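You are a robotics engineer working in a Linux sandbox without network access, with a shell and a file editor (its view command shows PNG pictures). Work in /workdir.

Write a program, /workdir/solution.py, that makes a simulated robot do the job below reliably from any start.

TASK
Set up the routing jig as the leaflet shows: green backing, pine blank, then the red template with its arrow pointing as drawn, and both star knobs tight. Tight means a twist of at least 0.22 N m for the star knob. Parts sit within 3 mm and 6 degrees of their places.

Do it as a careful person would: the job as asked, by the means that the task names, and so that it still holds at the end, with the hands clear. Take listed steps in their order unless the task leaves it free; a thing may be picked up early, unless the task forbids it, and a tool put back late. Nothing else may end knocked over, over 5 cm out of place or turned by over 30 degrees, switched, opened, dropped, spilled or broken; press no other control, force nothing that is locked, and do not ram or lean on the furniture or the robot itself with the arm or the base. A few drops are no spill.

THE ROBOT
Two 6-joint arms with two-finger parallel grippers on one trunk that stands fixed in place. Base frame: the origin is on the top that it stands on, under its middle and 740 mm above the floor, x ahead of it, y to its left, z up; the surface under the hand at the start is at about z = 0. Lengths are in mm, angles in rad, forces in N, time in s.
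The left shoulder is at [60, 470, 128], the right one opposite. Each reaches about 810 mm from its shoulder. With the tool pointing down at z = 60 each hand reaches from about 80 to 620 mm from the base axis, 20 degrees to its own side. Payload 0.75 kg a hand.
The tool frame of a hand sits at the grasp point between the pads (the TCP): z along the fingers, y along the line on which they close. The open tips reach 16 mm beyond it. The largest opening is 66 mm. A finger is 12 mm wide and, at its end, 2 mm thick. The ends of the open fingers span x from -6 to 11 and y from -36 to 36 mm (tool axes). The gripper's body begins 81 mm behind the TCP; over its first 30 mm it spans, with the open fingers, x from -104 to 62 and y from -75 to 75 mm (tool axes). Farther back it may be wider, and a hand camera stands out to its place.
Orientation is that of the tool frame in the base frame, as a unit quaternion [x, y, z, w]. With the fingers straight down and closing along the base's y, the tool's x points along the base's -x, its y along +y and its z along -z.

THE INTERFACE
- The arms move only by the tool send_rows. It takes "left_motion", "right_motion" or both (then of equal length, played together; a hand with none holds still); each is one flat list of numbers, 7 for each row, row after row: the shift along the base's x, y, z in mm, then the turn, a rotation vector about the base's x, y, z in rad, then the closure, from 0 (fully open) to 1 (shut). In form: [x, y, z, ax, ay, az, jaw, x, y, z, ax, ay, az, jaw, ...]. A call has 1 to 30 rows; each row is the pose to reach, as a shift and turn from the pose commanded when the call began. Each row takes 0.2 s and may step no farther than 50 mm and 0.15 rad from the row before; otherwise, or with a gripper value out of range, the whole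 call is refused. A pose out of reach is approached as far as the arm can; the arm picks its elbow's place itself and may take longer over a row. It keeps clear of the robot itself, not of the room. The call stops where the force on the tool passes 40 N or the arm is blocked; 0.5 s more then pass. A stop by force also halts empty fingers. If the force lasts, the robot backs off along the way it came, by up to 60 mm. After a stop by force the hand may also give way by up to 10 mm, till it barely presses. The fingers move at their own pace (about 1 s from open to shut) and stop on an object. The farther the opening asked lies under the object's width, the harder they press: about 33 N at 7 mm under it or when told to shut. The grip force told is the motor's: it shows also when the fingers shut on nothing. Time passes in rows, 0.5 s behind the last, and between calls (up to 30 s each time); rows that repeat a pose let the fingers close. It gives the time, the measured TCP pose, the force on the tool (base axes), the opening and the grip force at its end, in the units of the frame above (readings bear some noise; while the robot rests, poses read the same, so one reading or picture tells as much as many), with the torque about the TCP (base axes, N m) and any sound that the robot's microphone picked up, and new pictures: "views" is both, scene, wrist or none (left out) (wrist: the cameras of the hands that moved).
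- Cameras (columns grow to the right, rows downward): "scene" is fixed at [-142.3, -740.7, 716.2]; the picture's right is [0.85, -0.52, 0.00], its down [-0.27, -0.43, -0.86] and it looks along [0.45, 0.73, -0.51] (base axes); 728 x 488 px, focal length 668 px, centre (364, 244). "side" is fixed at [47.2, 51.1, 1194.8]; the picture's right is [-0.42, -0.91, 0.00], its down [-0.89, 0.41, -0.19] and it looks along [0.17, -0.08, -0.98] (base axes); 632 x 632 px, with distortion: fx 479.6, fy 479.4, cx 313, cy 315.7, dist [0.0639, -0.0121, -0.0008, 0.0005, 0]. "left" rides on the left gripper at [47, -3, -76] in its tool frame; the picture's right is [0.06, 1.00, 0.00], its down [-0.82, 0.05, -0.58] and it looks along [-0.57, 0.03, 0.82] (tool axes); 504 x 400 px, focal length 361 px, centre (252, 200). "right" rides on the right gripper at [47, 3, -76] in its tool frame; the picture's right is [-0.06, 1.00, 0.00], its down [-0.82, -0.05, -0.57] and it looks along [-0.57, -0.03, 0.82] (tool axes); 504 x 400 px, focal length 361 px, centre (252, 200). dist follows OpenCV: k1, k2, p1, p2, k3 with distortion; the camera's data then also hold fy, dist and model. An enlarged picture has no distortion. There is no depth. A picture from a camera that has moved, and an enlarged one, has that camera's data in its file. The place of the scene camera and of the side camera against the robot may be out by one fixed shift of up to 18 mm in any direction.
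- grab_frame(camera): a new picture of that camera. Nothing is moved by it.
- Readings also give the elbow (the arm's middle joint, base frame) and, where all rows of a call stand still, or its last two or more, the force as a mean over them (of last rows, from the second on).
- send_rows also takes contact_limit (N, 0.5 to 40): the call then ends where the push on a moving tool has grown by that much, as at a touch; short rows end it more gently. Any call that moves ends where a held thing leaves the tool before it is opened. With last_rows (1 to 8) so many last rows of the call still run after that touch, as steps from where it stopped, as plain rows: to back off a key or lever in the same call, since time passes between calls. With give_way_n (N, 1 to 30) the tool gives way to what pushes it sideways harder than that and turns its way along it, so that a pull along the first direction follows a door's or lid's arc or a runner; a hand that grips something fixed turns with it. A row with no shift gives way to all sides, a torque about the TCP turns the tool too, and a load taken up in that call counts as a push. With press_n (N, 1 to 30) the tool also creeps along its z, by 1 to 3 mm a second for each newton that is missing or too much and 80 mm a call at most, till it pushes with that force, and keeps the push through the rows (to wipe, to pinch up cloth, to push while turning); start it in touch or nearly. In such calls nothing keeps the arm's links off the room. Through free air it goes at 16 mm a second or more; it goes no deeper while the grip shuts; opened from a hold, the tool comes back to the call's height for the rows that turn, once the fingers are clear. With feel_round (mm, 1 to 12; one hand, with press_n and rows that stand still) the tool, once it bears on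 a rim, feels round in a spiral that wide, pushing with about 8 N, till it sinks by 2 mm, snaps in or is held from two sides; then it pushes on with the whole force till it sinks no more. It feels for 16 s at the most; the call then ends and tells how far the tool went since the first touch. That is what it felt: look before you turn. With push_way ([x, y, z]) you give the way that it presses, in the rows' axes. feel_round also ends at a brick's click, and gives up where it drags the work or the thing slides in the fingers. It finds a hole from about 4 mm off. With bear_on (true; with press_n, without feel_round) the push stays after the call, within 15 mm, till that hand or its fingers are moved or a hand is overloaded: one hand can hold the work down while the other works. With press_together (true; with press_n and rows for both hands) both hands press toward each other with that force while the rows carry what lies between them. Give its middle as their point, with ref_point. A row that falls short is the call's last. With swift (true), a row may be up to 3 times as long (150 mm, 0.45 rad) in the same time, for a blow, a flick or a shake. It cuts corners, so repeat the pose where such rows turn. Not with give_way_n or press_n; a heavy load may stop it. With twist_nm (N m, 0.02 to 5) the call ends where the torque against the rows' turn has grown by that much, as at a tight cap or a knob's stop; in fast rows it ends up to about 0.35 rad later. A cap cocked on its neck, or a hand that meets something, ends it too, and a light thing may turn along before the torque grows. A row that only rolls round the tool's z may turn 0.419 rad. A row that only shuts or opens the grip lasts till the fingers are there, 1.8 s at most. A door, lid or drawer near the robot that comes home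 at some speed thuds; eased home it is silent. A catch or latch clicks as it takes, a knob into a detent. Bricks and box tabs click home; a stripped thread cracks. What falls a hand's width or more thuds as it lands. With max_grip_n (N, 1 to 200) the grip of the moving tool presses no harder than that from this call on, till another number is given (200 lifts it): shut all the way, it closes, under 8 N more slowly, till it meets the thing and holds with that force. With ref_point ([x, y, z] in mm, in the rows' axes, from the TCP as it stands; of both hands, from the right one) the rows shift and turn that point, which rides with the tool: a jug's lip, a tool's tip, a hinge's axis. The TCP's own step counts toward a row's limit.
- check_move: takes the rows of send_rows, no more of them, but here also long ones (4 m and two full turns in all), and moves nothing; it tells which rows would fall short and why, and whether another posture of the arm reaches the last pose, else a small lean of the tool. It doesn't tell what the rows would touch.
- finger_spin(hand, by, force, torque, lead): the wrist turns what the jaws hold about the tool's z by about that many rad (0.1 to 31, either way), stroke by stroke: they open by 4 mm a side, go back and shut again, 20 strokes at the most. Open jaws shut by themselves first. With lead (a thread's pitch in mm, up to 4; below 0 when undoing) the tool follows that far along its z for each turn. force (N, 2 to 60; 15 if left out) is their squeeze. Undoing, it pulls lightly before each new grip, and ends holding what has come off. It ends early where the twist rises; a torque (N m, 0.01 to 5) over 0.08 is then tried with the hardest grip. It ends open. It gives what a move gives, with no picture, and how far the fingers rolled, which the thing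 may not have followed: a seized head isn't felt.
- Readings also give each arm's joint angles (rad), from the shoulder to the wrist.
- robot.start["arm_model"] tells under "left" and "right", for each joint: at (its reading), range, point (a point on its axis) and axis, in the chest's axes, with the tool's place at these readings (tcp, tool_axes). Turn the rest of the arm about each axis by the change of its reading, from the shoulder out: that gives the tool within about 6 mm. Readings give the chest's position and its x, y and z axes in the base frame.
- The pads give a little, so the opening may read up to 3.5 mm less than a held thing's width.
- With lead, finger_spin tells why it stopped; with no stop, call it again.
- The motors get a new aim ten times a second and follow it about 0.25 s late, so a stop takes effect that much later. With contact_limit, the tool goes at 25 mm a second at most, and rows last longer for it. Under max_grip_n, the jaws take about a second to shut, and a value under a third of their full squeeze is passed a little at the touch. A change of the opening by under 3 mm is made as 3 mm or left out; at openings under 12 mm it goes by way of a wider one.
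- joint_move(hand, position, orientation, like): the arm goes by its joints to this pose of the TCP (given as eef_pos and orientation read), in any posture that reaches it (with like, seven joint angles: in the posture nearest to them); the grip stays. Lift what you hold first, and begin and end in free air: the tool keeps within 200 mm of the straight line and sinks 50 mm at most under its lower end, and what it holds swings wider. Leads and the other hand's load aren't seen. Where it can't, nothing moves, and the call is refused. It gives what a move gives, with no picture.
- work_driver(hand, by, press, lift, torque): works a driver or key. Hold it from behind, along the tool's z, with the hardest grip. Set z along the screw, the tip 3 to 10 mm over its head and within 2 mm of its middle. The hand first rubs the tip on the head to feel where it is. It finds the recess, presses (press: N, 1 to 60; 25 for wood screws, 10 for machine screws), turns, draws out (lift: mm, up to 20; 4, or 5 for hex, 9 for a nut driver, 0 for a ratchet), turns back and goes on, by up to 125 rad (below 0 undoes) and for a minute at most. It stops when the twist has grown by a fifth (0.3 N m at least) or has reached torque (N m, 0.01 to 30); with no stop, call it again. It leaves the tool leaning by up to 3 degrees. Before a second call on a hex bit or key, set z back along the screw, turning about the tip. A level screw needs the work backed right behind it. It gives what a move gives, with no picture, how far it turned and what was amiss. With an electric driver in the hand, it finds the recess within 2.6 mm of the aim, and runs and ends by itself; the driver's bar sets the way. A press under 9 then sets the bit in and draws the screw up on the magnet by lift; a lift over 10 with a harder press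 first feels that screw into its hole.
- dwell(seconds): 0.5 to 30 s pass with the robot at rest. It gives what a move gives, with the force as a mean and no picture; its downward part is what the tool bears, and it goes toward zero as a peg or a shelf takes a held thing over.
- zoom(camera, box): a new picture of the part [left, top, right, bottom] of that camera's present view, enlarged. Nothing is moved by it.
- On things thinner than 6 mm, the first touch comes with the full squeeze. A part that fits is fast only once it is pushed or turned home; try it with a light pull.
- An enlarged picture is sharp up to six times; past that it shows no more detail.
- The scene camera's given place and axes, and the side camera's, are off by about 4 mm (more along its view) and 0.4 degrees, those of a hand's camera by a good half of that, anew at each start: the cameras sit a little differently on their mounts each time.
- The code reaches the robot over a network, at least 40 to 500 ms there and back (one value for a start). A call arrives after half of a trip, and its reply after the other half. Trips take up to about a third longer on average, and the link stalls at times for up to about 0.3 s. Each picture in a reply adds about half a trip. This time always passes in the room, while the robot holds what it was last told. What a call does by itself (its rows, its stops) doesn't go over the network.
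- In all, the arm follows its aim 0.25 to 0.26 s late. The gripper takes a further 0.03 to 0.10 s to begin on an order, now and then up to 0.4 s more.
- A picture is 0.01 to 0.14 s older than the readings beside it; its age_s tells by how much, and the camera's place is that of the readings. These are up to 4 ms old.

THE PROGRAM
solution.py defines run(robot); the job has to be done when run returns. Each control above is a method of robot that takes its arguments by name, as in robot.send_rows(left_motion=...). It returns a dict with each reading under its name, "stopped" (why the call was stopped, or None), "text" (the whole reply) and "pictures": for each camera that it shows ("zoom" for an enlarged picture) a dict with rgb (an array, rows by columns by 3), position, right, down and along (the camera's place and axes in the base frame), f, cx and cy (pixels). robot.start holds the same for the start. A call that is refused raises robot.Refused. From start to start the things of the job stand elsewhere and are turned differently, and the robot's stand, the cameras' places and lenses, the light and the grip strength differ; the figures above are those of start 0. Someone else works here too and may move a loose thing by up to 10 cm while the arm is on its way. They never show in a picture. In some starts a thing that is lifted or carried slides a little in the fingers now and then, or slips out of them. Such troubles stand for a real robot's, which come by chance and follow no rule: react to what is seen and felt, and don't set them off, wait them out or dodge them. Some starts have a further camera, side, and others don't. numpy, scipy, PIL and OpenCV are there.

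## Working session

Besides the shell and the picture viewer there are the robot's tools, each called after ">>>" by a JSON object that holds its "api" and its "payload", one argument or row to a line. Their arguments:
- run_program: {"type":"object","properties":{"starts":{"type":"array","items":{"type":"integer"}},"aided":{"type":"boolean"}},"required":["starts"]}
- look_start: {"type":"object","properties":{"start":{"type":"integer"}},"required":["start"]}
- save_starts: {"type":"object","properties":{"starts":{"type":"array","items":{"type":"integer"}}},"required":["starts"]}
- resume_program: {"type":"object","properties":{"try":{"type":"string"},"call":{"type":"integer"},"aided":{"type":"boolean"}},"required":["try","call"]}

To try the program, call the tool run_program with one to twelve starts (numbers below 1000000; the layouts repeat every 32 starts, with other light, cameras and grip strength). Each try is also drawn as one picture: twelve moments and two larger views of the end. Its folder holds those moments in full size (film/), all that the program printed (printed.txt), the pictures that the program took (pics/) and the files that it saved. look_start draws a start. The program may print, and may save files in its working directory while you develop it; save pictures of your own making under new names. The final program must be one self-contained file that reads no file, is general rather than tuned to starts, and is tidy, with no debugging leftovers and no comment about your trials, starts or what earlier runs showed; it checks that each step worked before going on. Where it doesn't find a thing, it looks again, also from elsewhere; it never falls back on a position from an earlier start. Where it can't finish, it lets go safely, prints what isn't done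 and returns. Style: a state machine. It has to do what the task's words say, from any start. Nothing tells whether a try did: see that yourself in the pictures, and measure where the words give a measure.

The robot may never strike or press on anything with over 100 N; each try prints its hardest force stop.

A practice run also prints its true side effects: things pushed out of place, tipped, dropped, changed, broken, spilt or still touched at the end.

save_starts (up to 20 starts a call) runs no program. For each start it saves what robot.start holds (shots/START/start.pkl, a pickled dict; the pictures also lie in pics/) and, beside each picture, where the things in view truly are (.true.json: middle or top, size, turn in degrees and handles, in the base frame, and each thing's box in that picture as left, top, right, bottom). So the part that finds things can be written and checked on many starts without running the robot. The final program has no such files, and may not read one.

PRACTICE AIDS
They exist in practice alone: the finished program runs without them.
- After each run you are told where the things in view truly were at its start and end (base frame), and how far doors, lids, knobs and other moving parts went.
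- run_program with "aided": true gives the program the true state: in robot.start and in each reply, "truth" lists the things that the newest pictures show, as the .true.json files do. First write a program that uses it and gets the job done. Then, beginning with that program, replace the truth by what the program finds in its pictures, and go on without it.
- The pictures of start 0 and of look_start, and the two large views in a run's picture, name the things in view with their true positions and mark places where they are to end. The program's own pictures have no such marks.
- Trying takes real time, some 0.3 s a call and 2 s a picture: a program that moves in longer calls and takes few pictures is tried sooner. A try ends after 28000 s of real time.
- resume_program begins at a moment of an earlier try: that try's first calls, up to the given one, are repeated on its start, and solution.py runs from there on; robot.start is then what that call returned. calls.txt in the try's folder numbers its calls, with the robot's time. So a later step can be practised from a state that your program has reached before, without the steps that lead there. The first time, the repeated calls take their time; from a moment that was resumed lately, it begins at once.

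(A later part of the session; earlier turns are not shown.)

```bash
cd /workdir; cat src/70_job.py
```

```text
# ----------------------------------------------------------------------------
# The job, as a state machine.
# ----------------------------------------------------------------------------

class Step:
    """One part's place on the base, and four heights over it: where the part hangs clear, where it
    enters its close fit, where it surely is inside that fit, and where the fingers let it go."""

    def __init__(self, name, kind, goal, heights):
        self.name, self.kind, self.goal = name, kind, goal
        self.hover, self.entry, self.inside, self.release = heights
        self.thing = None       # the part, once it is in the jig to stay
        self.done = False


PEG_DEPTH = 14.0


def leaflet_steps():
    """The leaflet's steps in their order. The template's arrow points right when the fence is at the back."""
    right = rot_z(-math.pi / 2)
    sides = ("left", "right")
    return ([Step("fence", FENCE, pose([38.4, 0, 24], right), (26, 11, 4, 0.5))]
            + [Step(side + " peg", PEG, pose([*hole, 40 - PEG_DEPTH]), (27, PEG_DEPTH, 8, 0.5))
               for side, hole in zip(sides, PEG_HOLES)]
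            + [Step("backing", BACKING, pose([-0.4, 0, 12], right), (66, 28, 25, 21.5)),
               Step("blank", BLANK, pose([-0.4, 0, 31], right), (54, 16, 8, 4)),
               Step("template", TEMPLATE, pose([0, 0, 39], right), (38, 26, 10, 1.5))]
            + [Step(side + " collar", COLLAR, pose([*stud, 49]), (30, 18, 11, 1)) for side, stud in zip(sides, STUDS)]
            + [Step(side + " knob", KNOB, pose([*stud, 73]), (20, 10, 8.4, 7)) for side, stud in zip(sides, STUDS)])


# Poses for the first look round: the TCP, then yaw, pitch and roll in degrees.
SURVEY = {
    "left": [((260, 300, 300), -20, 0, 0), ((380, 470, 300), 150, 25, 0), ((330, 260, 230), 80, 5, 0),
             ((300, 330, 220), -100, 0, 0), ((400, 330, 290), -170, 20, 0), ((190, 190, 310), -170, 20, 0),
             ((260, 110, 290), -100, 5, 0)],
    "right": [((400, -130, 280), -110, 25, 0), ((230, -20, 230), 10, 0, 20), ((230, -130, 270), 60, 0, 0),
              ((300, -30, 220), 115, -10, 0), ((380, -70, 240), 170, 10, 0)]}
# Poses over the base, in its frame, from which the left arm is calibrated where it has to be exact.
CLOSE_LOOKS = [((38, 0, 85), 180), ((-35, 45, 85), -90), ((0, 80, 115), 0), ((0, -80, 95), 90)]
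PARKED = {"left": pose([300, 450, 290], tool_axes(0)), "right": pose([290, -370, 310], tool_axes(0))}
PARTS = (TEMPLATE, BACKING, BLANK, FENCE, PEG, COLLAR, KNOB)
FLOORS = (0, 19, 38, 57)    # the heights at which a stray part may have come to rest
SLIDE_IN = (BACKING, BLANK)     # these go down between the fence and the pegs, with no hole to find
DRIFT = 1.5         # how far a hand that presses down drifts away from its shoulder
STROKE = 5.75       # rad: the wrist's range of roll
TWIST = 0.38        # N m beyond the wrist's own friction: well over what counts as tight
PATIENCE = 16       # so many troubles are worked round before the job is given up

State = enum.Enum("State", "SURVEY CHOOSE SEARCH APPROACH DRAG GRASP CARRY INSERT TIGHTEN STOW SET_DOWN "
                           "CHECK RECOVER FINISH END")


class Job:
    def __init__(self, robot):
        self.robot = robot
        self.arms = self.left, self.right = Arm(robot, "left"), Arm(robot, "right")
        self.steps = leaflet_steps()
        self.calibration = self.bench = self.step = self.plan = None
        self.held = None        # the pose of the held thing in the tool's frame
        self.missing = None     # a thing that is not where it was thought to be
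        self.working = None     # the arm that is not parked
        self.bumped = False     # whether the last stop came from running into something
        self.troubles = 0

    def run(self, state=State.SURVEY):
        while state is not State.END:
            note("STATE", state.name, self.step and self.step.name, "t", max(self.left.reply["time"], self.right.reply["time"]))
            snapshot(self, state)
            try:
                state = getattr(self, state.name.lower())()
            except Stopped as stop:
                print("Stopped:", stop)
                note("STOPPED", stop)
                self.bumped = "force" in str(stop) or "block" in str(stop)
                self.troubles += 5 if self.bumped else 1
                state = State.RECOVER if self.troubles < 2 * PATIENCE else State.FINISH

    # --- Moving and looking

    def go(self, arm, tool, opening=None):
        """Bring a hand to a pose through the air, with the other arm out of the way."""
        if self.working not in (None, arm):
            self.park()
        self.working = arm
        load = None if self.held is None else apply(self.held, self.plan.thing.kind.points)
        solids = self.bench.solids(*([] if load is None else [self.plan.thing]))
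        arm.travel(route(arm, tool, solids, max(arm.width, opening or 0), load), opening)

    def park(self):
        self.go(self.working, PARKED[self.working.side], FULL_OPENING)
        self.working = None

    def align(self, arm, tool, points, within, deep=3.0, tries=8):
        """Go to a pose, again and again, till the points lie close enough to their places."""
        for count in range(tries):
            ease = 1 + count / tries
            if arm.miss(tool, points) < within * ease and abs(arm.tool[2, 3] - tool[2, 3]) < deep * ease:
                break
            arm.line(tool, 12)
            if np.linalg.norm(arm.force) > 20:
                raise Stopped("something blocks the hand")
        note("align", count, np.round(arm.tool[:3, 3] - tool[:3, 3], 2), round(arm.miss(tool, points), 2), np.round(arm.force))

    def look(self, arm, tag=""):
        self.robot.tag = tag
        return View(arm, arm.picture(), arm.q, arm.width)

    def look_at(self, point, distance, heading=None, slant=False):
        """A list with one view of a point, or none if no hand gets one."""
        for arm in sorted(self.arms, key=lambda arm: np.linalg.norm(point - arm.chain.shoulder) - 150 * (arm is self.working)):
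            tool = viewpoint(arm, point, distance, self.bench.solids(), heading, slant)
            if tool is not None:
                self.go(arm, tool, FULL_OPENING)
                return [self.look(arm, "at")]
        return []

    def look_round(self, point, distance, count):
        """Views of a point from several sides."""
        views = self.look_at(point, distance)
        first = yaw_of(views[0].tool) + math.pi if views else 0.0
        for turn in range(1, count):
            views += self.look_at(point, distance, first + turn * 2 * math.pi / count, slant=True)
        return views

    def tour(self, arm):
        """Take pictures from all of an arm's survey poses, and learn its camera from them."""
        shots = []
        for place, *angles in SURVEY[arm.side]:
            tool = pose(place, tool_axes(*np.radians(angles)))
            if arm.joints_for(tool, 0.0) is None:
                continue
            if self.bench:
                self.go(arm, tool, FULL_OPENING)
            else:
                arm.travel([arm.joints_for(tool, 0.0)], FULL_OPENING)
            self.robot.tag = "view"
            shots.append((arm.picture(), arm.q))
        return learn_camera(arm, shots)

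    # --- What is known of the things

    def wanted(self, kind):
        return sum(step.kind is kind and not step.thing for step in self.steps)

    def take_stock(self, kind, views, floors):
        """Note the loose things of a kind that the views show, in place of those thought to be there."""
        wanted = self.wanted(kind)
        fits = detect(kind, views, self.bench, floors, floors is FLOORS)[:wanted] if wanted and views else []
        found = [Thing(kind, level(kind, fit.pose)) for fit in fits]
        for old in self.bench.loose(kind):
            self.bench.things.remove(old)
            if len(found) < wanted and all(np.linalg.norm(old.middle - new.middle) > 15 for new in found):
                found.append(old)
        self.bench.things += found
        note("stock", kind.name, [(np.round(t.middle, 1), round(lean_of(t.pose) * 57.3)) for t in found], [(round(f.support, 2), round(f.merit)) for f in fits])

    def add_fixture(self, kind, place):
        self.bench.things.append(Thing(kind, place, loose=False))

    def give_up_for_lost(self):
        self.missing = self.plan.thing
        self.bench.things.remove(self.missing)
        self.troubles += 1
        return State.SEARCH

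    def holding(self):
        return self.plan.grasp.width - 5 < self.plan.arm.width < self.plan.grasp.width + 3

    def measure_held(self, doubt=0.25, tag=""):
        """Find how the thing sits in the fingers, which fix its middle plane: as before, or slid."""
        if not self.holding():
            raise Stopped(f"the {self.plan.thing.kind.name} has left the fingers")
        kind, view = self.plan.thing.kind, self.look(self.plan.arm, tag)
        carry = carried(inverse(self.held) @ pose(PAD))
        spin = 6 if kind is KNOB else 0.7
        spreads = [spread_of(doubt, 0.3, doubt, 0.3, doubt, spin * doubt + 0.1), spread_of(3, 0.5, 2.5, 1, 4, spin),
                   spread_of(8, 0.7, 5, 4, 12, spin)]
        best = None
        for spread in spreads:
            fit = Fit(kind, view.tool @ self.held, carry @ spread @ carry.T, [view], tries=60, widest=50)
            note("held", np.round(six_of(inverse(view.tool) @ fit.pose @ inverse(self.held)) * [1, 1, 1, 57.3, 57.3, 57.3], 2),
                 "s%.2f n%.2f m%.1f" % (fit.support, fit.seen, fit.merit), "w", view.arm.width)
            if best is None or fit.merit > best.merit + 1.5:
                best = fit
        keep(view, kind, best.pose)
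        if best.support > 0.5:
            self.held = inverse(view.tool) @ best.pose

    def tool_for(self, target):
        """The tool's pose that brings the held thing to a target; a round thing may have any spin."""
        if self.plan.thing.kind.round:
            spin = (target @ self.plan.grasp.tool)[:3, :3] @ self.held[:3, :3]
            axis = np.cross(spin[:, 2], target[:3, 2])
            target = pose(target[:3, 3], rot_of(unit(axis) * math.asin(min(np.linalg.norm(axis), 1))) @ spin)
        return target @ inverse(self.held)

    def in_place(self, views, slack):
        """Whether the views show the present step's part in its place. Taller parts may hide its edges."""
        kind, goal = self.step.kind, self.calibration.base @ self.step.goal
        taller = [apply(step.thing.pose, hull) for step in self.steps
                  if step.done and step.goal[2, 3] > self.step.goal[2, 3] + 3 for hull in step.kind.hulls]
        spins = (0, 20, 40) if kind is KNOB else (0,)
        fit = max((Fit(kind, goal @ pose(rotation=rot_z(rad(spin))), spread_of(1, 1, 4, 2, 2, 4 * len(spins) - 3),
                       views, taller, tries=60) for spin in spins), key=lambda fit: fit.merit)
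        note("placed", self.step.name, np.round(apply(inverse(goal) @ fit.pose, kind.middle) - kind.middle, 2), "%.1f deg s%.2f n%.2f" % (lean_of(inverse(goal) @ fit.pose) * 57.3, fit.support, fit.seen))
        keep(views[-1], kind, fit.pose)
        return fit.support > 0.55 - slack / 20 and self.at_goal(fit.pose, slack)

    def at_goal(self, place, slack):
        """Whether a measured pose is the present step's goal, with some slack for the doubt in the measurement."""
        kind, back = self.step.kind, inverse(self.calibration.base @ self.step.goal)
        shift = apply(back @ place, kind.middle) - kind.middle
        turn = lean_of(place) if kind.round else min(np.linalg.norm(vector_of((back @ like)[:3, :3]))
                                                     for like in alike(kind, place))
        return np.hypot(*shift[:2]) < 2.8 + slack / 2 and abs(shift[2]) < 3 + slack and turn < rad(6 + slack)

    def tick_off(self, thing):
        thing.pose, thing.loose = self.calibration.base @ self.step.goal, False
        self.step.thing, self.step.done = thing, True
        return State.CHOOSE

    # --- The states

    def survey(self):
        """Raise both hands, look round, calibrate on the base, and find all parts."""
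        self.bench = None
        for arm in (self.right, self.left):
            self.working, tool, shoulder = arm, arm.tool, arm.chain.shoulder
            out = (tool[:3, 3] - shoulder) * [1, 1, 0]
            up = pose(shoulder * [1, 1, 0] + out * min(1, 400 / np.linalg.norm(out)) + UP * 300, tool[:3, :3])
            stops = [arm.joints_for(stop, 0.0) for stop in (up, PARKED[arm.side])]
            arm.travel([q for q in stops if q is not None], FULL_OPENING)
            arm.learn_play()
        views = self.tour(self.left)
        self.calibration = Calibration(self.arms, rough_base(views)[1])
        self.calibration.learn(views)
        if len(self.calibration.sightings) < 2:
            raise Stopped("the base is not to be seen")
        self.bench = Bench(self.calibration)
        self.add_fixture(LEAFLET, find_leaflet(self.calibration.base, views).pose)
        for place, yaw in CLOSE_LOOKS:
            tool = self.calibration.base @ pose(place, tool_axes(rad(yaw)))
            q = self.left.joints_for(tool)
            if q is not None and min(clearances(self.left, q, FULL_OPENING, self.bench.solids())) > 5:
                self.go(self.left, tool)
                views.append(self.look(self.left, "low"))
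        self.calibration.learn(views)
        more = self.tour(self.right)
        self.calibration.learn(more)
        views += more
        self.bench.things[0].pose = find_leaflet(self.calibration.base, views).pose
        for fit in detect(HOLDER, views, self.bench, [0])[:1]:
            self.add_fixture(HOLDER, level(HOLDER, fit.pose))
        for kind in PARTS:
            self.take_stock(kind, views, [REST.height if kind is TEMPLATE else 0])
        for thing in self.bench.loose(TEMPLATE):
            self.add_fixture(REST, raised(thing.pose, -TEMPLATE.height))
        note("calib", np.round(self.calibration.base[:2, 3], 1), len(self.calibration.sightings), self.left.play * 1e3, self.right.play * 1e3, self.left.offset, self.right.offset)
        return State.CHOOSE

    def choose(self):
        """Plan the first step that is still to do."""
        self.step = next((step for step in self.steps if not step.done), None)
        if self.step is None or self.troubles > PATIENCE:
            return State.FINISH
        if self.step.thing:
            return State.APPROACH
        things = self.bench.loose(self.step.kind)
        for thing in things:
            if self.step.kind is not KNOB and self.at_goal(thing.pose, 2):
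                return self.tick_off(thing)
        planners = [Planner(self.bench, thing, self.step) for thing in things]
        plans = [planner.plan() for planner in planners]
        if not any(plans):
            plans = [planner.make_room() for planner in planners]
        if not any(plans):
            self.troubles += 3
            return State.SEARCH
        self.plan = min(filter(None, plans), key=lambda plan: plan.cost)
        self.plan.thing.pose = self.plan.seen_as
        note("plan", self.plan.arm.side, round(self.plan.cost, 2), self.plan.installs, np.round(self.plan.seen_as[:3, 3]),
             np.round(self.plan.grasp.tool[:3, 3], 1), np.round(self.plan.target[:3, 3]))
        return State.APPROACH

    def search(self):
        """Look for a part: first round where it was last, then all over the bench."""
        missing, self.missing = self.missing, None
        kind = missing.kind if missing else self.step.kind
        if missing:
            known = len(self.bench.loose(kind))
            self.take_stock(kind, self.look_round(missing.middle * [1, 1, 0], 310, 2), FLOORS)
            if len(self.bench.loose(kind)) > known:
                return State.CHOOSE
        views = []
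        for column, x in enumerate((170, 340, 510)):
            for y in range(-140, 600, 175)[::(-1) ** column]:
                views += self.look_at(np.array([x, y, 0.0]), 340, 2.4 * self.troubles)
        for other in sorted(PARTS, key=lambda other: other is kind):
            self.take_stock(other, views, FLOORS if other is kind else [REST.height if other is TEMPLATE else 0])
        return State.CHOOSE

    def approach(self):
        """Hover over the part and measure it from near by."""
        plan, kind = self.plan, self.plan.thing.kind
        self.go(plan.arm, plan.thing.pose @ plan.grasp.entry @ pose(-UP * APPROACH), FULL_OPENING)
        view, plumb = self.look(plan.arm, "near"), np.abs(plan.thing.pose[2, :3]) > 0.99995
        on_bench = plumb.any() and plan.thing.middle[2] < 21
        shifts, turns = np.where(plumb & on_bench, 0.8, 2), np.where(~plumb & on_bench, 0.7, 2.5)
        fit = Fit(kind, plan.thing.pose, spread_of(*shifts, *turns[:2], 12 if kind is KNOB else turns[2]), [view], tries=40)
        note("near", np.round(six_of(inverse(plan.thing.pose) @ fit.pose) * [1, 1, 1, 57.3, 57.3, 57.3], 2), "s%.2f n%.2f" % (fit.support, fit.seen))
        keep(view, kind, fit.pose)
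        if fit.support > 0.5:
            plan.thing.pose = level(kind, fit.pose) if kind.round and plumb.any() else fit.pose
        elif not self.step.thing:
            return self.give_up_for_lost()
        if self.step.thing:
            return State.TIGHTEN
        if plan.arm.joints_for(plan.thing.pose @ plan.grasp.entry, 0.0) is None:
            self.troubles += 1
            return State.CHOOSE
        return State.DRAG if plan.drags else State.GRASP

    def drag(self):
        """Press the fingertips on the part and draw it to where it can be taken."""
        plan, arm = self.plan, self.plan.arm
        tool, shift = plan.thing.pose @ plan.grasp.tool, (plan.target - plan.seen_as)[:3, 3]
        arm.line(raised(tool, 5), 12, opening=plan.grasp.opening)
        self.align(arm, raised(tool, 1), [PAD], 2, 1.5, 3)
        before = arm.tool
        arm.wipe(shift, 5)
        moved = (arm.tool - before)[:3, 3] * [1, 1, 0]
        note("dragged", shift, moved, arm.force)
        arm.line(raised(arm.tool, APPROACH), 12)
        plan.thing.pose = shifted(plan.thing.pose, moved)
        return self.give_up_for_lost()

    def grasp(self):
        """Lower the fingers round the part, shut them and lift it."""
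        plan, arm = self.plan, self.plan.arm
        tool = plan.thing.pose @ plan.grasp.entry
        depth = max(16 - apply(inverse(plan.grasp.entry), plan.thing.kind.hulls[0])[:, 2].min(), 0)
        ready = tool @ pose(-UP * min(depth + 5, 25))
        arm.line(ready, 12, opening=plan.grasp.opening)
        self.align(arm, ready, [PAD], 1.2, 4, 3)
        self.align(arm, tool, [PAD], 1.0, 1.4, 5)
        arm.grip(0)
        note("shut", arm.width, np.round(six_of(inverse(tool) @ arm.tool) * [1, 1, 1, 57.3, 57.3, 57.3], 2))
        if not self.holding():
            raise Stopped(f"the fingers did not shut on the {plan.thing.kind.name}")
        self.held = pose((inverse(arm.tool) @ tool)[:3, 3] * [1, 0, 1]) @ inverse(plan.grasp.tool)
        arm.line(raised(arm.tool, 16), 6, rest=0, relax=False)
        arm.line(raised(tool, 40))
        self.measure_held(0.6, "lifted")
        return State.CARRY

    def carry(self):
        """Bring the part over its target."""
        plan = self.plan
        self.go(plan.arm, self.tool_for(raised(plan.target, self.step.hover if plan.installs else 25)))
        return State.INSERT if plan.installs else State.SET_DOWN

    def insert(self):
        """Line the part up with its place and bring it in; if it will not go, try again a little to the side."""
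        plan, arm, step, kind = self.plan, self.left, self.step, self.step.kind
        out = unit((plan.target[:3, 3] - arm.chain.shoulder) * [1, 1, 0])
        for attempt, aside in enumerate((0, -1.5, 1.5, 0)):
            if kind is KNOB:
                arm.roll(arm.roll_left - STROKE, 0)
                plan.target = pose(plan.target[:3, 3], rot_z(yaw_of(arm.tool @ inverse(plan.grasp.tool))))
            self.measure_held(tag="hover")
            tool = self.tool_for(plan.target)
            if kind not in SLIDE_IN:
                tool = shifted(tool, np.cross(UP, out) * aside - out * (0.5 if kind is KNOB else DRIFT))
            ends = apply(self.held, [[x * kind.size[0] * (not kind.round), 0, -kind.height] for x in (-0.4, 0.4)])
            if step.hover - step.entry > 25:
                self.align(arm, raised(tool, step.hover - 6), ends, 0.9)
            self.align(arm, raised(tool, step.entry + 3), ends, 0.45)
            if kind is KNOB and self.start_thread(tool, attempt):
                plan.thing.pose, plan.thing.loose, step.thing = arm.tool @ self.held, False, plan.thing
                self.held = None
                return State.TIGHTEN
            if kind is not KNOB and self.seat(tool, attempt):
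                self.let_go(step.hover - step.release + 15)
                return State.CHECK
            arm.line(raised(arm.tool, step.hover - (arm.tool - tool)[2, 3]))
        self.troubles += 2
        return State.STOW

    def lower(self, tool, height):
        """Push down to a height over a pose, and tell how high over that pose the hand has come to rest."""
        self.left.line(raised(tool, height), 3, pressing=True)
        note("down", height, np.round(self.left.tool[:3, 3] - tool[:3, 3], 2), np.round(self.left.force))
        return (self.left.tool - tool)[2, 3]

    def seat(self, tool, attempt):
        """Lower the held part into its fit, feeling for the way if need be. Tell whether it went in."""
        arm, step = self.left, self.step
        halfway = max(step.release, step.entry - 8)
        if step.kind not in SLIDE_IN or self.lower(tool, halfway) > halfway + 3:
            arm.feel(4 + attempt, 8)
        if step.kind in SLIDE_IN and step.release + 2 < (arm.tool - tool)[2, 3] < step.entry - 4:
            self.lower(tool, step.release)
        self.measure_held(tag="down")
        off = inverse(self.plan.target) @ arm.tool @ self.held
        note("reached", np.round(six_of(off) * [1, 1, 1, 57.3, 57.3, 57.3], 2), np.round(arm.force))
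        return off[2, 3] < step.inside

    def start_thread(self, tool, attempt):
        """Press the knob on its stud and turn it once. Tell by a light pull whether the thread has taken."""
        arm, step = self.left, self.step
        if attempt or self.lower(tool, step.entry - 8) > step.inside:
            arm.feel(4, 7)
        arm.roll(arm.roll_left, 0)
        pressed = arm.tool
        for lift in (2, 5, 8, 11, 14):
            arm.line(raised(pressed, lift), 3, pressing=True)
            note("pull", np.round(pressed[:3, 3] - tool[:3, 3], 2), np.round(arm.tool[:3, 3] - pressed[:3, 3], 2), np.round(arm.force))
            if (arm.tool - pressed)[2, 3] > 3:
                return False
            if arm.force[2] < -7:
                break
        arm.line(pressed, 3, pressing=True)
        return self.holding()

    def tighten(self):
        """Turn the knob down stroke by stroke; where it resists, twist on in small steps till it is tight."""
        arm, knob, grasp = self.left, self.plan.thing, self.plan.grasp
        place, flat = raised(self.plan.target, 2.5)[:3, 3], math.pi / 3
        idle, most = [], 0.0

        def spun_like_hand():
            return pose(place, rot_z(yaw_of(arm.tool @ inverse(grasp.tool))))

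        arm.grip(grasp.opening)
        self.align(arm, raised(spun_like_hand() @ grasp.tool, max(arm.tool[2, 3] - place[2] - 4, 0)), [PAD], 2, 3, 3)
        for _ in range(16):
            askew = wrap(yaw_of(spun_like_hand()) - yaw_of(knob.pose), flat)
            arm.roll(askew - (STROKE - arm.roll_left + askew) // flat * flat, grasp.opening)
            self.align(arm, spun_like_hand() @ grasp.tool, [PAD], 1.8, 2.5, 3)
            resisted = arm.roll(arm.roll_left, 0, twist_nm=0.15)
            if arm.width < grasp.width - 5:
                self.step.thing = None
                self.let_go(APPROACH)
                return self.give_up_for_lost()
            if resisted:
                for _ in range(int(min(arm.roll_left, 1.3) / 0.12)):
                    arm.roll(0.12, 0, 0.06)
                    most = max(most, arm.twist - np.median(idle or [0.1]))
                    note("twist", arm.twist, arm.width, most)
                    if most > TWIST:
                        break
            else:
                idle.append(arm.twist)
            note("stroke", round(arm.q[5], 2), arm.twist, arm.width, np.round(arm.tool[:3, 3] - place, 1), np.round(arm.force))
            knob.pose = spun_like_hand()
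            if most > TWIST:
                break
        if most < 0.75 * TWIST:
            self.troubles += PATIENCE // 2
            raise Stopped(f"the {self.step.name} does not get tight")
        self.let_go(40)
        return State.CHECK

    def let_go(self, height):
        arm = self.plan.arm
        if self.held is not None:
            self.plan.thing.pose, self.held = arm.tool @ self.held, None
        arm.grip(self.plan.grasp.opening)
        arm.line(arm.tool @ pose(-UP * height), 12)

    def stow(self):
        """Find a free spot for the held part, to take it afresh from there."""
        plan = Planner(self.bench, self.plan.thing, self.step).put_away(self.plan.arm, self.plan.grasp)
        if plan is None:
            return State.FINISH
        self.plan = plan
        return State.CARRY

    def set_down(self):
        """Stand the part on a free spot, to take it again with another grasp or the other hand."""
        plan, arm = self.plan, self.plan.arm
        self.measure_held(tag="hover")
        tool = self.tool_for(plan.target)
        self.align(arm, raised(tool, 5), [PAD], 3, 2.5, 3)
        for depth in (1.5, 4):
            if arm.tool[2, 3] > tool[2, 3] + 0.7 and arm.force[2] < 5:
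                arm.line(raised(tool, -depth), 3)
        note("set", np.round(arm.tool[:3, 3] - tool[:3, 3], 2), np.round(arm.force))
        self.let_go(APPROACH)
        plan.thing.pose = level(plan.thing.kind, plan.thing.pose)
        return State.CHOOSE

    def check(self):
        """See that the part lies in its place; if in doubt, look from other sides as well."""
        self.plan.thing.pose = self.plan.target
        self.left.grip(FULL_OPENING)
        views = [self.look(self.left, "placed")]
        if self.in_place(views, 0.5) or self.in_place(views + self.look_round(self.plan.thing.middle, 190, 2), 2):
            return self.tick_off(self.plan.thing)
        print(f"The {self.step.name} is not in its place.")
        return State.FINISH if self.step.thing else self.give_up_for_lost()

    def recover(self):
        """After a stop or a lost part: get clear, and take up the work where it stands."""
        arm = self.working
        if self.held is not None:
            arm.grip(0)
            if self.holding():
                arm.line(raised(arm.tool, 25))
                return State.STOW if self.plan.installs and self.troubles % 2 == 0 else State.CARRY
            self.plan.thing.pose, self.held = arm.tool @ self.held, None
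            arm.line(raised(arm.tool, 30))
            self.robot.dwell(seconds=3)     # what has fallen may still roll
            over_place = np.linalg.norm((self.plan.thing.pose - self.plan.target)[:2, 3]) < 8
            return State.CHECK if self.plan.installs and over_place and self.step.kind is not KNOB else self.give_up_for_lost()
        if arm and arm.tool[2, 3] < 160:
            arm.grip(max(arm.opening, self.plan.grasp.opening if self.plan else FULL_OPENING))
            arm.line(arm.tool @ pose(-UP * APPROACH))
        if not (self.bench and self.step):
            return State.SURVEY
        return State.SEARCH if self.bumped else State.CHOOSE

    def finish(self):
        """Let go of what is still held, low over what is under it; bring the hand clear; tell what is not done."""
        try:
            if self.held is not None:
                self.working.touch_down()
                self.let_go(APPROACH)
            if self.working and self.bench:
                self.park()
        except Stopped as stop:
            print("Stopped:", stop)
        undone = [step.name for step in self.steps if not step.done]
        print("Not done: " + ", ".join(undone) if undone else "The jig is set up.")
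        return State.END


def run(robot):
    Job(robot).run()
```

```bash
cd /workdir; cat src/10_geom.py src/20_arm.py
```

```text
import copy
import enum
import functools
import itertools
import math

import cv2
import numpy as np
from scipy.spatial.transform import Rotation

# ----------------------------------------------------------------------------
# Geometry. A pose is a 4 x 4 matrix; lengths are in mm, angles in rad.
# ----------------------------------------------------------------------------

UP = np.array([0.0, 0.0, 1.0])
TOOL_DOWN = np.diag([-1.0, 1.0, -1.0])
rad = math.radians


def rot_x(a):
    c, s = math.cos(a), math.sin(a)
    return np.array([[1, 0, 0], [0, c, -s], [0, s, c]])


def rot_y(a):
    c, s = math.cos(a), math.sin(a)
    return np.array([[c, 0, s], [0, 1, 0], [-s, 0, c]])


def rot_z(a):
    c, s = math.cos(a), math.sin(a)
    return np.array([[c, -s, 0], [s, c, 0], [0, 0, 1]])


def rot_of(vector):
    return cv2.Rodrigues(np.asarray(vector, float))[0]


def vector_of(rotation):
    return Rotation.from_matrix(rotation).as_rotvec()


def pose(position=(0, 0, 0), rotation=None):
    m = np.eye(4)
    m[:3, 3] = position
    if rotation is not None:
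        m[:3, :3] = rotation
    return m


def inverse(m):
    return pose(-m[:3, :3].T @ m[:3, 3], m[:3, :3].T)


def apply(m, points):
    return np.asarray(points, float) @ m[:3, :3].T + m[:3, 3]


def nudge(six):
    """The pose of a shift (first three) and a rotation vector (last three)."""
    return pose(six[:3], rot_of(six[3:]))


def six_of(m):
    return np.r_[m[:3, 3], vector_of(m[:3, :3])]


def shifted(m, shift):
    return pose(shift) @ m


def raised(m, height):
    return shifted(m, UP * height)


def yaw_of(m):
    return math.atan2(m[1, 0], m[0, 0])


def lean_of(m):
    """The angle between a pose's z axis and the vertical."""
    return math.acos(np.clip(m[2, 2], -1, 1))


def wrap(angle, period=2 * math.pi):
    return (angle + period / 2) % period - period / 2


def unit(v):
    v = np.asarray(v, float)
    return v / np.maximum(np.linalg.norm(v, axis=-1, keepdims=True), 1e-9)


def tool_axes(yaw, pitch=0.0, roll=0.0):
    """Fingers down, turned by yaw; a pitch above 0 swings them to the camera's side."""
    return rot_z(yaw) @ rot_y(pitch) @ rot_x(roll) @ TOOL_DOWN


# ----------------------------------------------------------------------------
# The arm: kinematics, and moves that allow for its sag and friction.
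# ----------------------------------------------------------------------------

JOINTS = [0, 1, 3, 4, 5, 6]
SOFTNESS = np.array([10.5, 5.2, 4.9, 12.5, 5.2, 0]) / 1000     # rad by which each joint gives for one N m
FULL_OPENING = 66.0
HEADINGS = (-1.13, 1.325)   # beyond these readings of the first joint the robot's own guard halts the arm


class Stopped(Exception):
    """A move ended early: the arm met something, or its load left the fingers."""


class Chain:
    """Closed-form kinematics of one arm, with the sizes that the robot tells."""

    def __init__(self, model, chest):
        points = np.array(model["point"]) + chest
        self.shoulder = points[1]
        self.sign = math.copysign(1, model["axis"][0][2])
        self.upper = np.linalg.norm(points[3] - points[1])
        self.fore = np.linalg.norm(points[5] - points[3])
        self.hand = np.linalg.norm(np.array(model["tcp"]) + chest - points[5])
        upper = rot_z(-self.sign * model["at"][0]) @ (points[3] - points[1])
        self.crank = math.atan2(upper[0], upper[2]) - model["at"][1]
        self.limits = np.array(model["range"])[JOINTS]

    def links(self, q):
        """The elbow, the wrist and the tool's pose."""
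        s = self.sign
        turn = rot_z(s * q[0])
        elbow = self.shoulder + turn @ rot_y(q[1] + self.crank)[:, 2] * self.upper
        fore = turn @ rot_y(q[1] + q[2])
        wrist = elbow + fore[:, 2] * self.fore
        axes = fore @ rot_z(s * q[3]) @ rot_y(q[4]) @ rot_z(s * q[5])
        return elbow, wrist, pose(wrist + axes[:, 2] * self.hand, axes)

    def forward(self, q):
        return self.links(q)[2]

    def slope(self, q):
        """How the tool shifts and turns, in its own frame, for a small turn of each joint (the columns)."""
        back = inverse(self.forward(q))
        return np.array([six_of(back @ self.forward(q + step)) for step in np.eye(6) * 1e-4]).T / 1e-4

    def solve(self, tool):
        """The joint angles of a tool pose, or None where the arm is too short."""
        s = self.sign
        w = tool[:3, 3] - tool[:3, 2] * self.hand - self.shoulder
        heading, out = math.atan2(w[1], w[0]), math.hypot(w[0], w[1])
        cosine = (w @ w - self.upper ** 2 - self.fore ** 2) / (2 * self.upper * self.fore)
        if abs(cosine) > 1:
            return None
        bend = math.acos(cosine)
        upper = math.atan2(out, w[2]) - math.atan2(
            self.fore * math.sin(bend), self.upper + self.fore * cosine)
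        r = (rot_z(heading) @ rot_y(upper + bend)).T @ tool[:3, :3]
        return np.array([s * heading, upper - self.crank, bend + self.crank,
                         s * math.atan2(r[1, 2], r[0, 2]), math.acos(np.clip(r[2, 2], -1, 1)),
                         s * math.atan2(r[2, 1], -r[2, 0])])

    def sag(self, q):
        """How far the arm's own weight draws each joint from its command."""
        elbow, wrist, tool = self.links(q)
        out = rot_z(self.sign * q[0])[:, 0]
        hand = tool[:3, 3] - 125 * tool[:3, 2] - 15 * tool[:3, 0]
        beyond_elbow = ((wrist - elbow) / 2 + hand - elbow) @ out
        beyond_shoulder = beyond_elbow + 2.8 * (elbow - self.shoulder) @ out
        return np.array([0, 2.2e-5 * beyond_shoulder, 2.2e-5 * beyond_elbow, 0, 0, 0])


class Arm:
    """One arm. Its methods take and give true poses, not those that the motors read."""

    def __init__(self, robot, side):
        self.robot, self.side = robot, side
        self.chain = Chain(robot.start["arm_model"][side], np.array(robot.start["chest position"]))
        self.offset = np.zeros(6)       # true joint angles less the readings
        self.play = np.array([4.0, 10.0, 8.0, 2.5, 2.0, 6.0]) / 1000
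        self.wind = np.zeros(6)         # how far each command leads its joint
        self.caution = 4.0              # the room kept from where the robot's guard steps in
        self.opening = FULL_OPENING
        self.grey = np.zeros(3)         # the bench's colour in this hand's camera
        self.read(robot.start)
        self.mount = inverse(self.tool) @ told_pose(robot.start["pictures"][side])
        self.first_mount = self.mount   # the camera's pose in the tool's frame, before calibration

    def read(self, reply):
        """Take in a reply. The joint angles are coarse and the told axes noisy: blend them."""
        q = np.array(reply[self.side + "_joint angles"])[JOINTS]
        told = pose(reply[self.side + "_eef_pos"],
                    Rotation.from_quat(reply[self.side + "_orientation"]).as_matrix())
        back, slope = inverse(self.chain.forward(q)), self.chain.slope(q)
        weight = 1 / np.array([0.12, 0.12, 0.12, 0.002, 0.002, 0.002])
        self.q = q + np.linalg.lstsq(np.vstack([slope * weight[:, None], np.eye(6) / 0.0007]),
                                     np.r_[six_of(back @ told) * weight, np.zeros(6)], rcond=None)[0]
        self.reply = reply
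        self.width = reply[self.side + "_grip_width"]
        self.force = np.array(reply[self.side + "_force"])
        self.twist = reply[self.side + "_wrist_torque"][2]

    @property
    def tool(self):
        return self.chain.forward(self.q + self.offset)

    def joints_for(self, tool, margin=0.06):
        """The readings at which the tool truly has this pose; None if out of range."""
        q = self.chain.solve(tool)
        if q is None:
            return None
        q = q - self.offset
        low, high = self.chain.limits.T
        awkward = (q[2] - self.chain.crank < 0.25 or q[4] < 0.25 or abs(q[3]) > 1.7
                   or not HEADINGS[0] + margin / 5 < q[0] < HEADINGS[1] - margin / 5)
        return None if awkward or (q < low + margin).any() or (q > high - margin).any() else q

    @property
    def command(self):
        return self.chain.forward(self.q + self.wind - self.chain.sag(self.q))

    def may_go(self, tool, opening):
        """Whether the robot's guard lets the hand come down to this pose, and a little beyond."""
        ways = [(middle - tool[:3, 3]) * [1, 1, 0] for middle in (self.chain.shoulder, np.zeros(3))]
        close = [way for way, reach in zip(ways, (260, 170)) if np.linalg.norm(way) < reach]
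        if not close:
            return True
        goal = self.joints_for(shifted(tool, self.caution * (unit(close[0]) - UP)), 0.0)
        if goal is None:
            return False
        first, rows = self.command, []
        clear = self.joints_for(pose(self.chain.shoulder * [1, 1, 0] + [330, 0, 250], tool_axes(0)), 0.0)
        clear[[0, 5]] = goal[[0, 5]]
        for q in self.swing(self.q, clear, 120.0) + self.swing(clear, goal, 60.0):
            aim = self.chain.forward(q)
            rows += [*(aim - first)[:3, 3], *vector_of(aim[:3, :3] @ first[:3, :3].T), 1 - opening / FULL_OPENING]
        reply = self.robot.check_move(**{self.side + "_motion": [float(v) for v in rows]})
        return "fall short" not in reply["text"]

    def send(self, aims, opening, **options):
        """Run through commanded poses, and tell what stopped the arm, if anything."""
        first, jaw = self.command, float(np.clip(1 - opening / FULL_OPENING, 0, 1))
        self.opening = opening
        for start in range(0, len(aims), 30):
            rows = [float(value) for aim in aims[start:start + 30]
                    for value in (*(aim - first)[:3, 3], *vector_of(aim[:3, :3] @ first[:3, :3].T), jaw)]
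            try:
                self.read(self.robot.send_rows(**{self.side + "_motion": rows, "views": "none", **options}))
            except self.robot.Refused as refusal:
                raise Stopped(refusal)
            if self.reply["stopped"] or "out of reach" in self.reply["text"]:
                self.wind = self.chain.sag(self.q)
                self.caution += 3 * ("robot's body" in self.reply["text"])
                return self.reply["stopped"] or "out of reach"
            first = aims[start:start + 30][-1]
        return None

    def follow(self, path, opening=None, rest=1, relax=True, pressing=False):
        """Run through a list of joint readings, each joint's command leading it by its friction.

        With relax, a last row takes that lead back, so that the joints do not creep on.
        With pressing, the hand may be held back by what it touches.
        """
        previous, wind, commands = self.q, self.wind, []
        for q in path:
            wind = np.clip(wind + self.play * (q - previous) / 0.0005, -self.play, self.play)
            commands.append(q + wind - self.chain.sag(q))
            previous = q
        commands += commands[-1:] * rest + [commands[-1] - wind] * relax
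        aims = [self.command]
        for command in commands:
            last, aim = aims[-1], self.chain.forward(command)
            shift, turn = aim[:3, 3] - last[:3, 3], vector_of(last[:3, :3].T @ aim[:3, :3])
            parts = math.ceil(max(np.linalg.norm(shift) / 48, np.linalg.norm(turn) / 0.145, 1))
            aims += [pose(last[:3, 3] + shift * t, last[:3, :3] @ rot_of(turn * t))
                     for t in np.arange(1, parts + 1) / parts]
        stop = self.send(aims[1:], self.opening if opening is None else opening)
        if stop:
            raise Stopped(stop)
        lead = wind + previous - self.q
        self.wind = (lead if pressing else np.clip(lead, -self.play, self.play)) - wind * relax

    def press(self, aims, force, **options):
        """Run through commanded poses while pressing down. The robot shifts the command
        by itself to do so; the load on the joints tells afterwards where it has left it."""
        stop = self.send(aims, self.opening, press_n=force, push_way=[0, 0, -1], **options)
        note("press", (stop or "")[30:80], self.reply["text"].split("first touch")[-1][:22].strip(), np.round(self.force))
        if not stop:
            back = self.tool[:3, :3].T
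            load = np.r_[back @ self.force / 1000, back @ self.reply[self.side + "_wrist_torque"]]
            self.wind = -SOFTNESS * (load @ self.chain.slope(self.q))

    def feel(self, width, force):
        """Press down, feel round for a hole, and push on till the hand sinks no more."""
        self.press([self.command], force, feel_round=width)

    def wipe(self, shift, force):
        """Press down on what is under the fingertips, and keep pressing along a shift."""
        count = math.ceil(np.linalg.norm(shift) / 5)
        self.press([shifted(self.command, shift * t) for t in np.r_[0, 0, 0, np.arange(1, count + 1) / count, 1]], force)

    def touch_down(self):
        """Sink straight down till the hand or its load bears on something."""
        drops = np.arange(10, self.tool[2, 3] + 10, 10)
        self.send([raised(self.command, -drop) for drop in drops], self.opening, contact_limit=8)

    def roll(self, angle, opening, step=0.41, **options):
        """Set the fingers, then turn the hand about its own axis. Tell whether a twist ended the turn."""
        count, commanded = int(abs(angle) / step) + 1, self.q + self.wind
        stop = self.send([self.command @ pose(rotation=rot_z(angle * row / count))
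                          for row in range(opening == self.opening, count + 1)], opening, **options)
        if stop and "torque" not in stop:
            raise Stopped(stop)
        if not stop:
            self.wind = np.r_[(commanded - self.q)[:5], math.copysign(self.play[5], self.chain.sign * angle)]
        return bool(stop)

    @property
    def roll_left(self):
        """How far the hand can still turn about its own axis, clockwise as seen from the wrist."""
        return self.chain.limits[5, 1] - 0.15 - self.chain.sign * self.q[5]

    def learn_play(self):
        """Rock all joints to and fro to learn how far friction lets each one trail."""
        middle, swing = self.q, np.array([1, -1, -1, 1, 1, 1]) * 0.02
        misses = []
        for way in (1, -1, 1, -1):
            goal = middle + way * swing
            self.follow([self.q + (goal - self.q) * t for t in (1 / 3, 2 / 3, 1)], relax=False)
            misses.append((goal - self.q) * np.sign(way * swing))
        before = self.play
        self.play = np.clip(before + np.mean(misses[1:], axis=0) / 2, 0.0005, 0.03)
        self.wind = -np.sign(swing) * self.play

    def swing(self, start, goal, step=40.0):
        """The joint readings along a way that swings round the shoulder."""
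        chain, ends = self.chain, []
        for q in (start, goal):
            m, back = chain.forward(q), rot_z(-chain.sign * q[0])
            ends.append((back @ (m[:3, 3] - chain.shoulder), back @ m[:3, :3] @ rot_z(-chain.sign * q[5])))
        lean, change = vector_of(ends[0][1].T @ ends[1][1]), goal - start
        length = math.hypot(change[0] * max(ends[0][0][0], ends[1][0][0]), np.linalg.norm(ends[1][0] - ends[0][0]))
        turn = math.hypot(change[0] - change[5], np.linalg.norm(lean))
        count = math.ceil(max(length, turn * 320, 1) / step)
        path = []
        for t in np.arange(1, count + 1) / count:
            q = start + t * change
            heading = rot_z(chain.sign * q[0])
            between = chain.solve(pose(chain.shoulder + heading @ (ends[0][0] * (1 - t) + ends[1][0] * t),
                                       heading @ ends[0][1] @ rot_of(lean * t) @ rot_z(chain.sign * q[5])))
            if between is not None:
                between[5] = q[5] + wrap(between[5] - q[5])
            path.append(q if between is None else between)
        return path

    def travel(self, stops, opening=None):
        """Go through free air by way of some joint readings."""
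        path, start = [], self.q
        for goal in stops:
            path += self.swing(start, goal) + [goal]
            start = goal
        self.follow(path, opening, rest=0)

    def line(self, tool, speed=15.0, **options):
        """Move straight to a pose, by at most speed mm a row."""
        start = self.tool
        shift, turn = tool[:3, 3] - start[:3, 3], vector_of(start[:3, :3].T @ tool[:3, :3])
        count = min(24, math.ceil(max(np.linalg.norm(shift) / speed, np.linalg.norm(turn) / 0.08, 1)))
        path = [self.chain.solve(pose(start[:3, 3] + shift * t, start[:3, :3] @ rot_of(turn * t)))
                for t in np.arange(1, count + 1) / count]
        self.follow([q - self.offset for q in path if q is not None] or [self.q], **options)

    def miss(self, tool, points):
        """How far points that ride with the tool lie sideways from their places at this pose."""
        return np.linalg.norm((apply(self.tool, points) - apply(tool, points))[:, :2], axis=1).max()

    def grip(self, opening):
        self.follow([self.q], opening, rest=2, relax=False)

    def picture(self):
        return self.robot.grab_frame(camera=self.side)["pictures"][self.side]


def told_pose(picture):
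    u, _, vt = np.linalg.svd(np.array([picture[k] for k in ("right", "down", "along")]).T)
    return pose(picture["position"], u @ vt)
```

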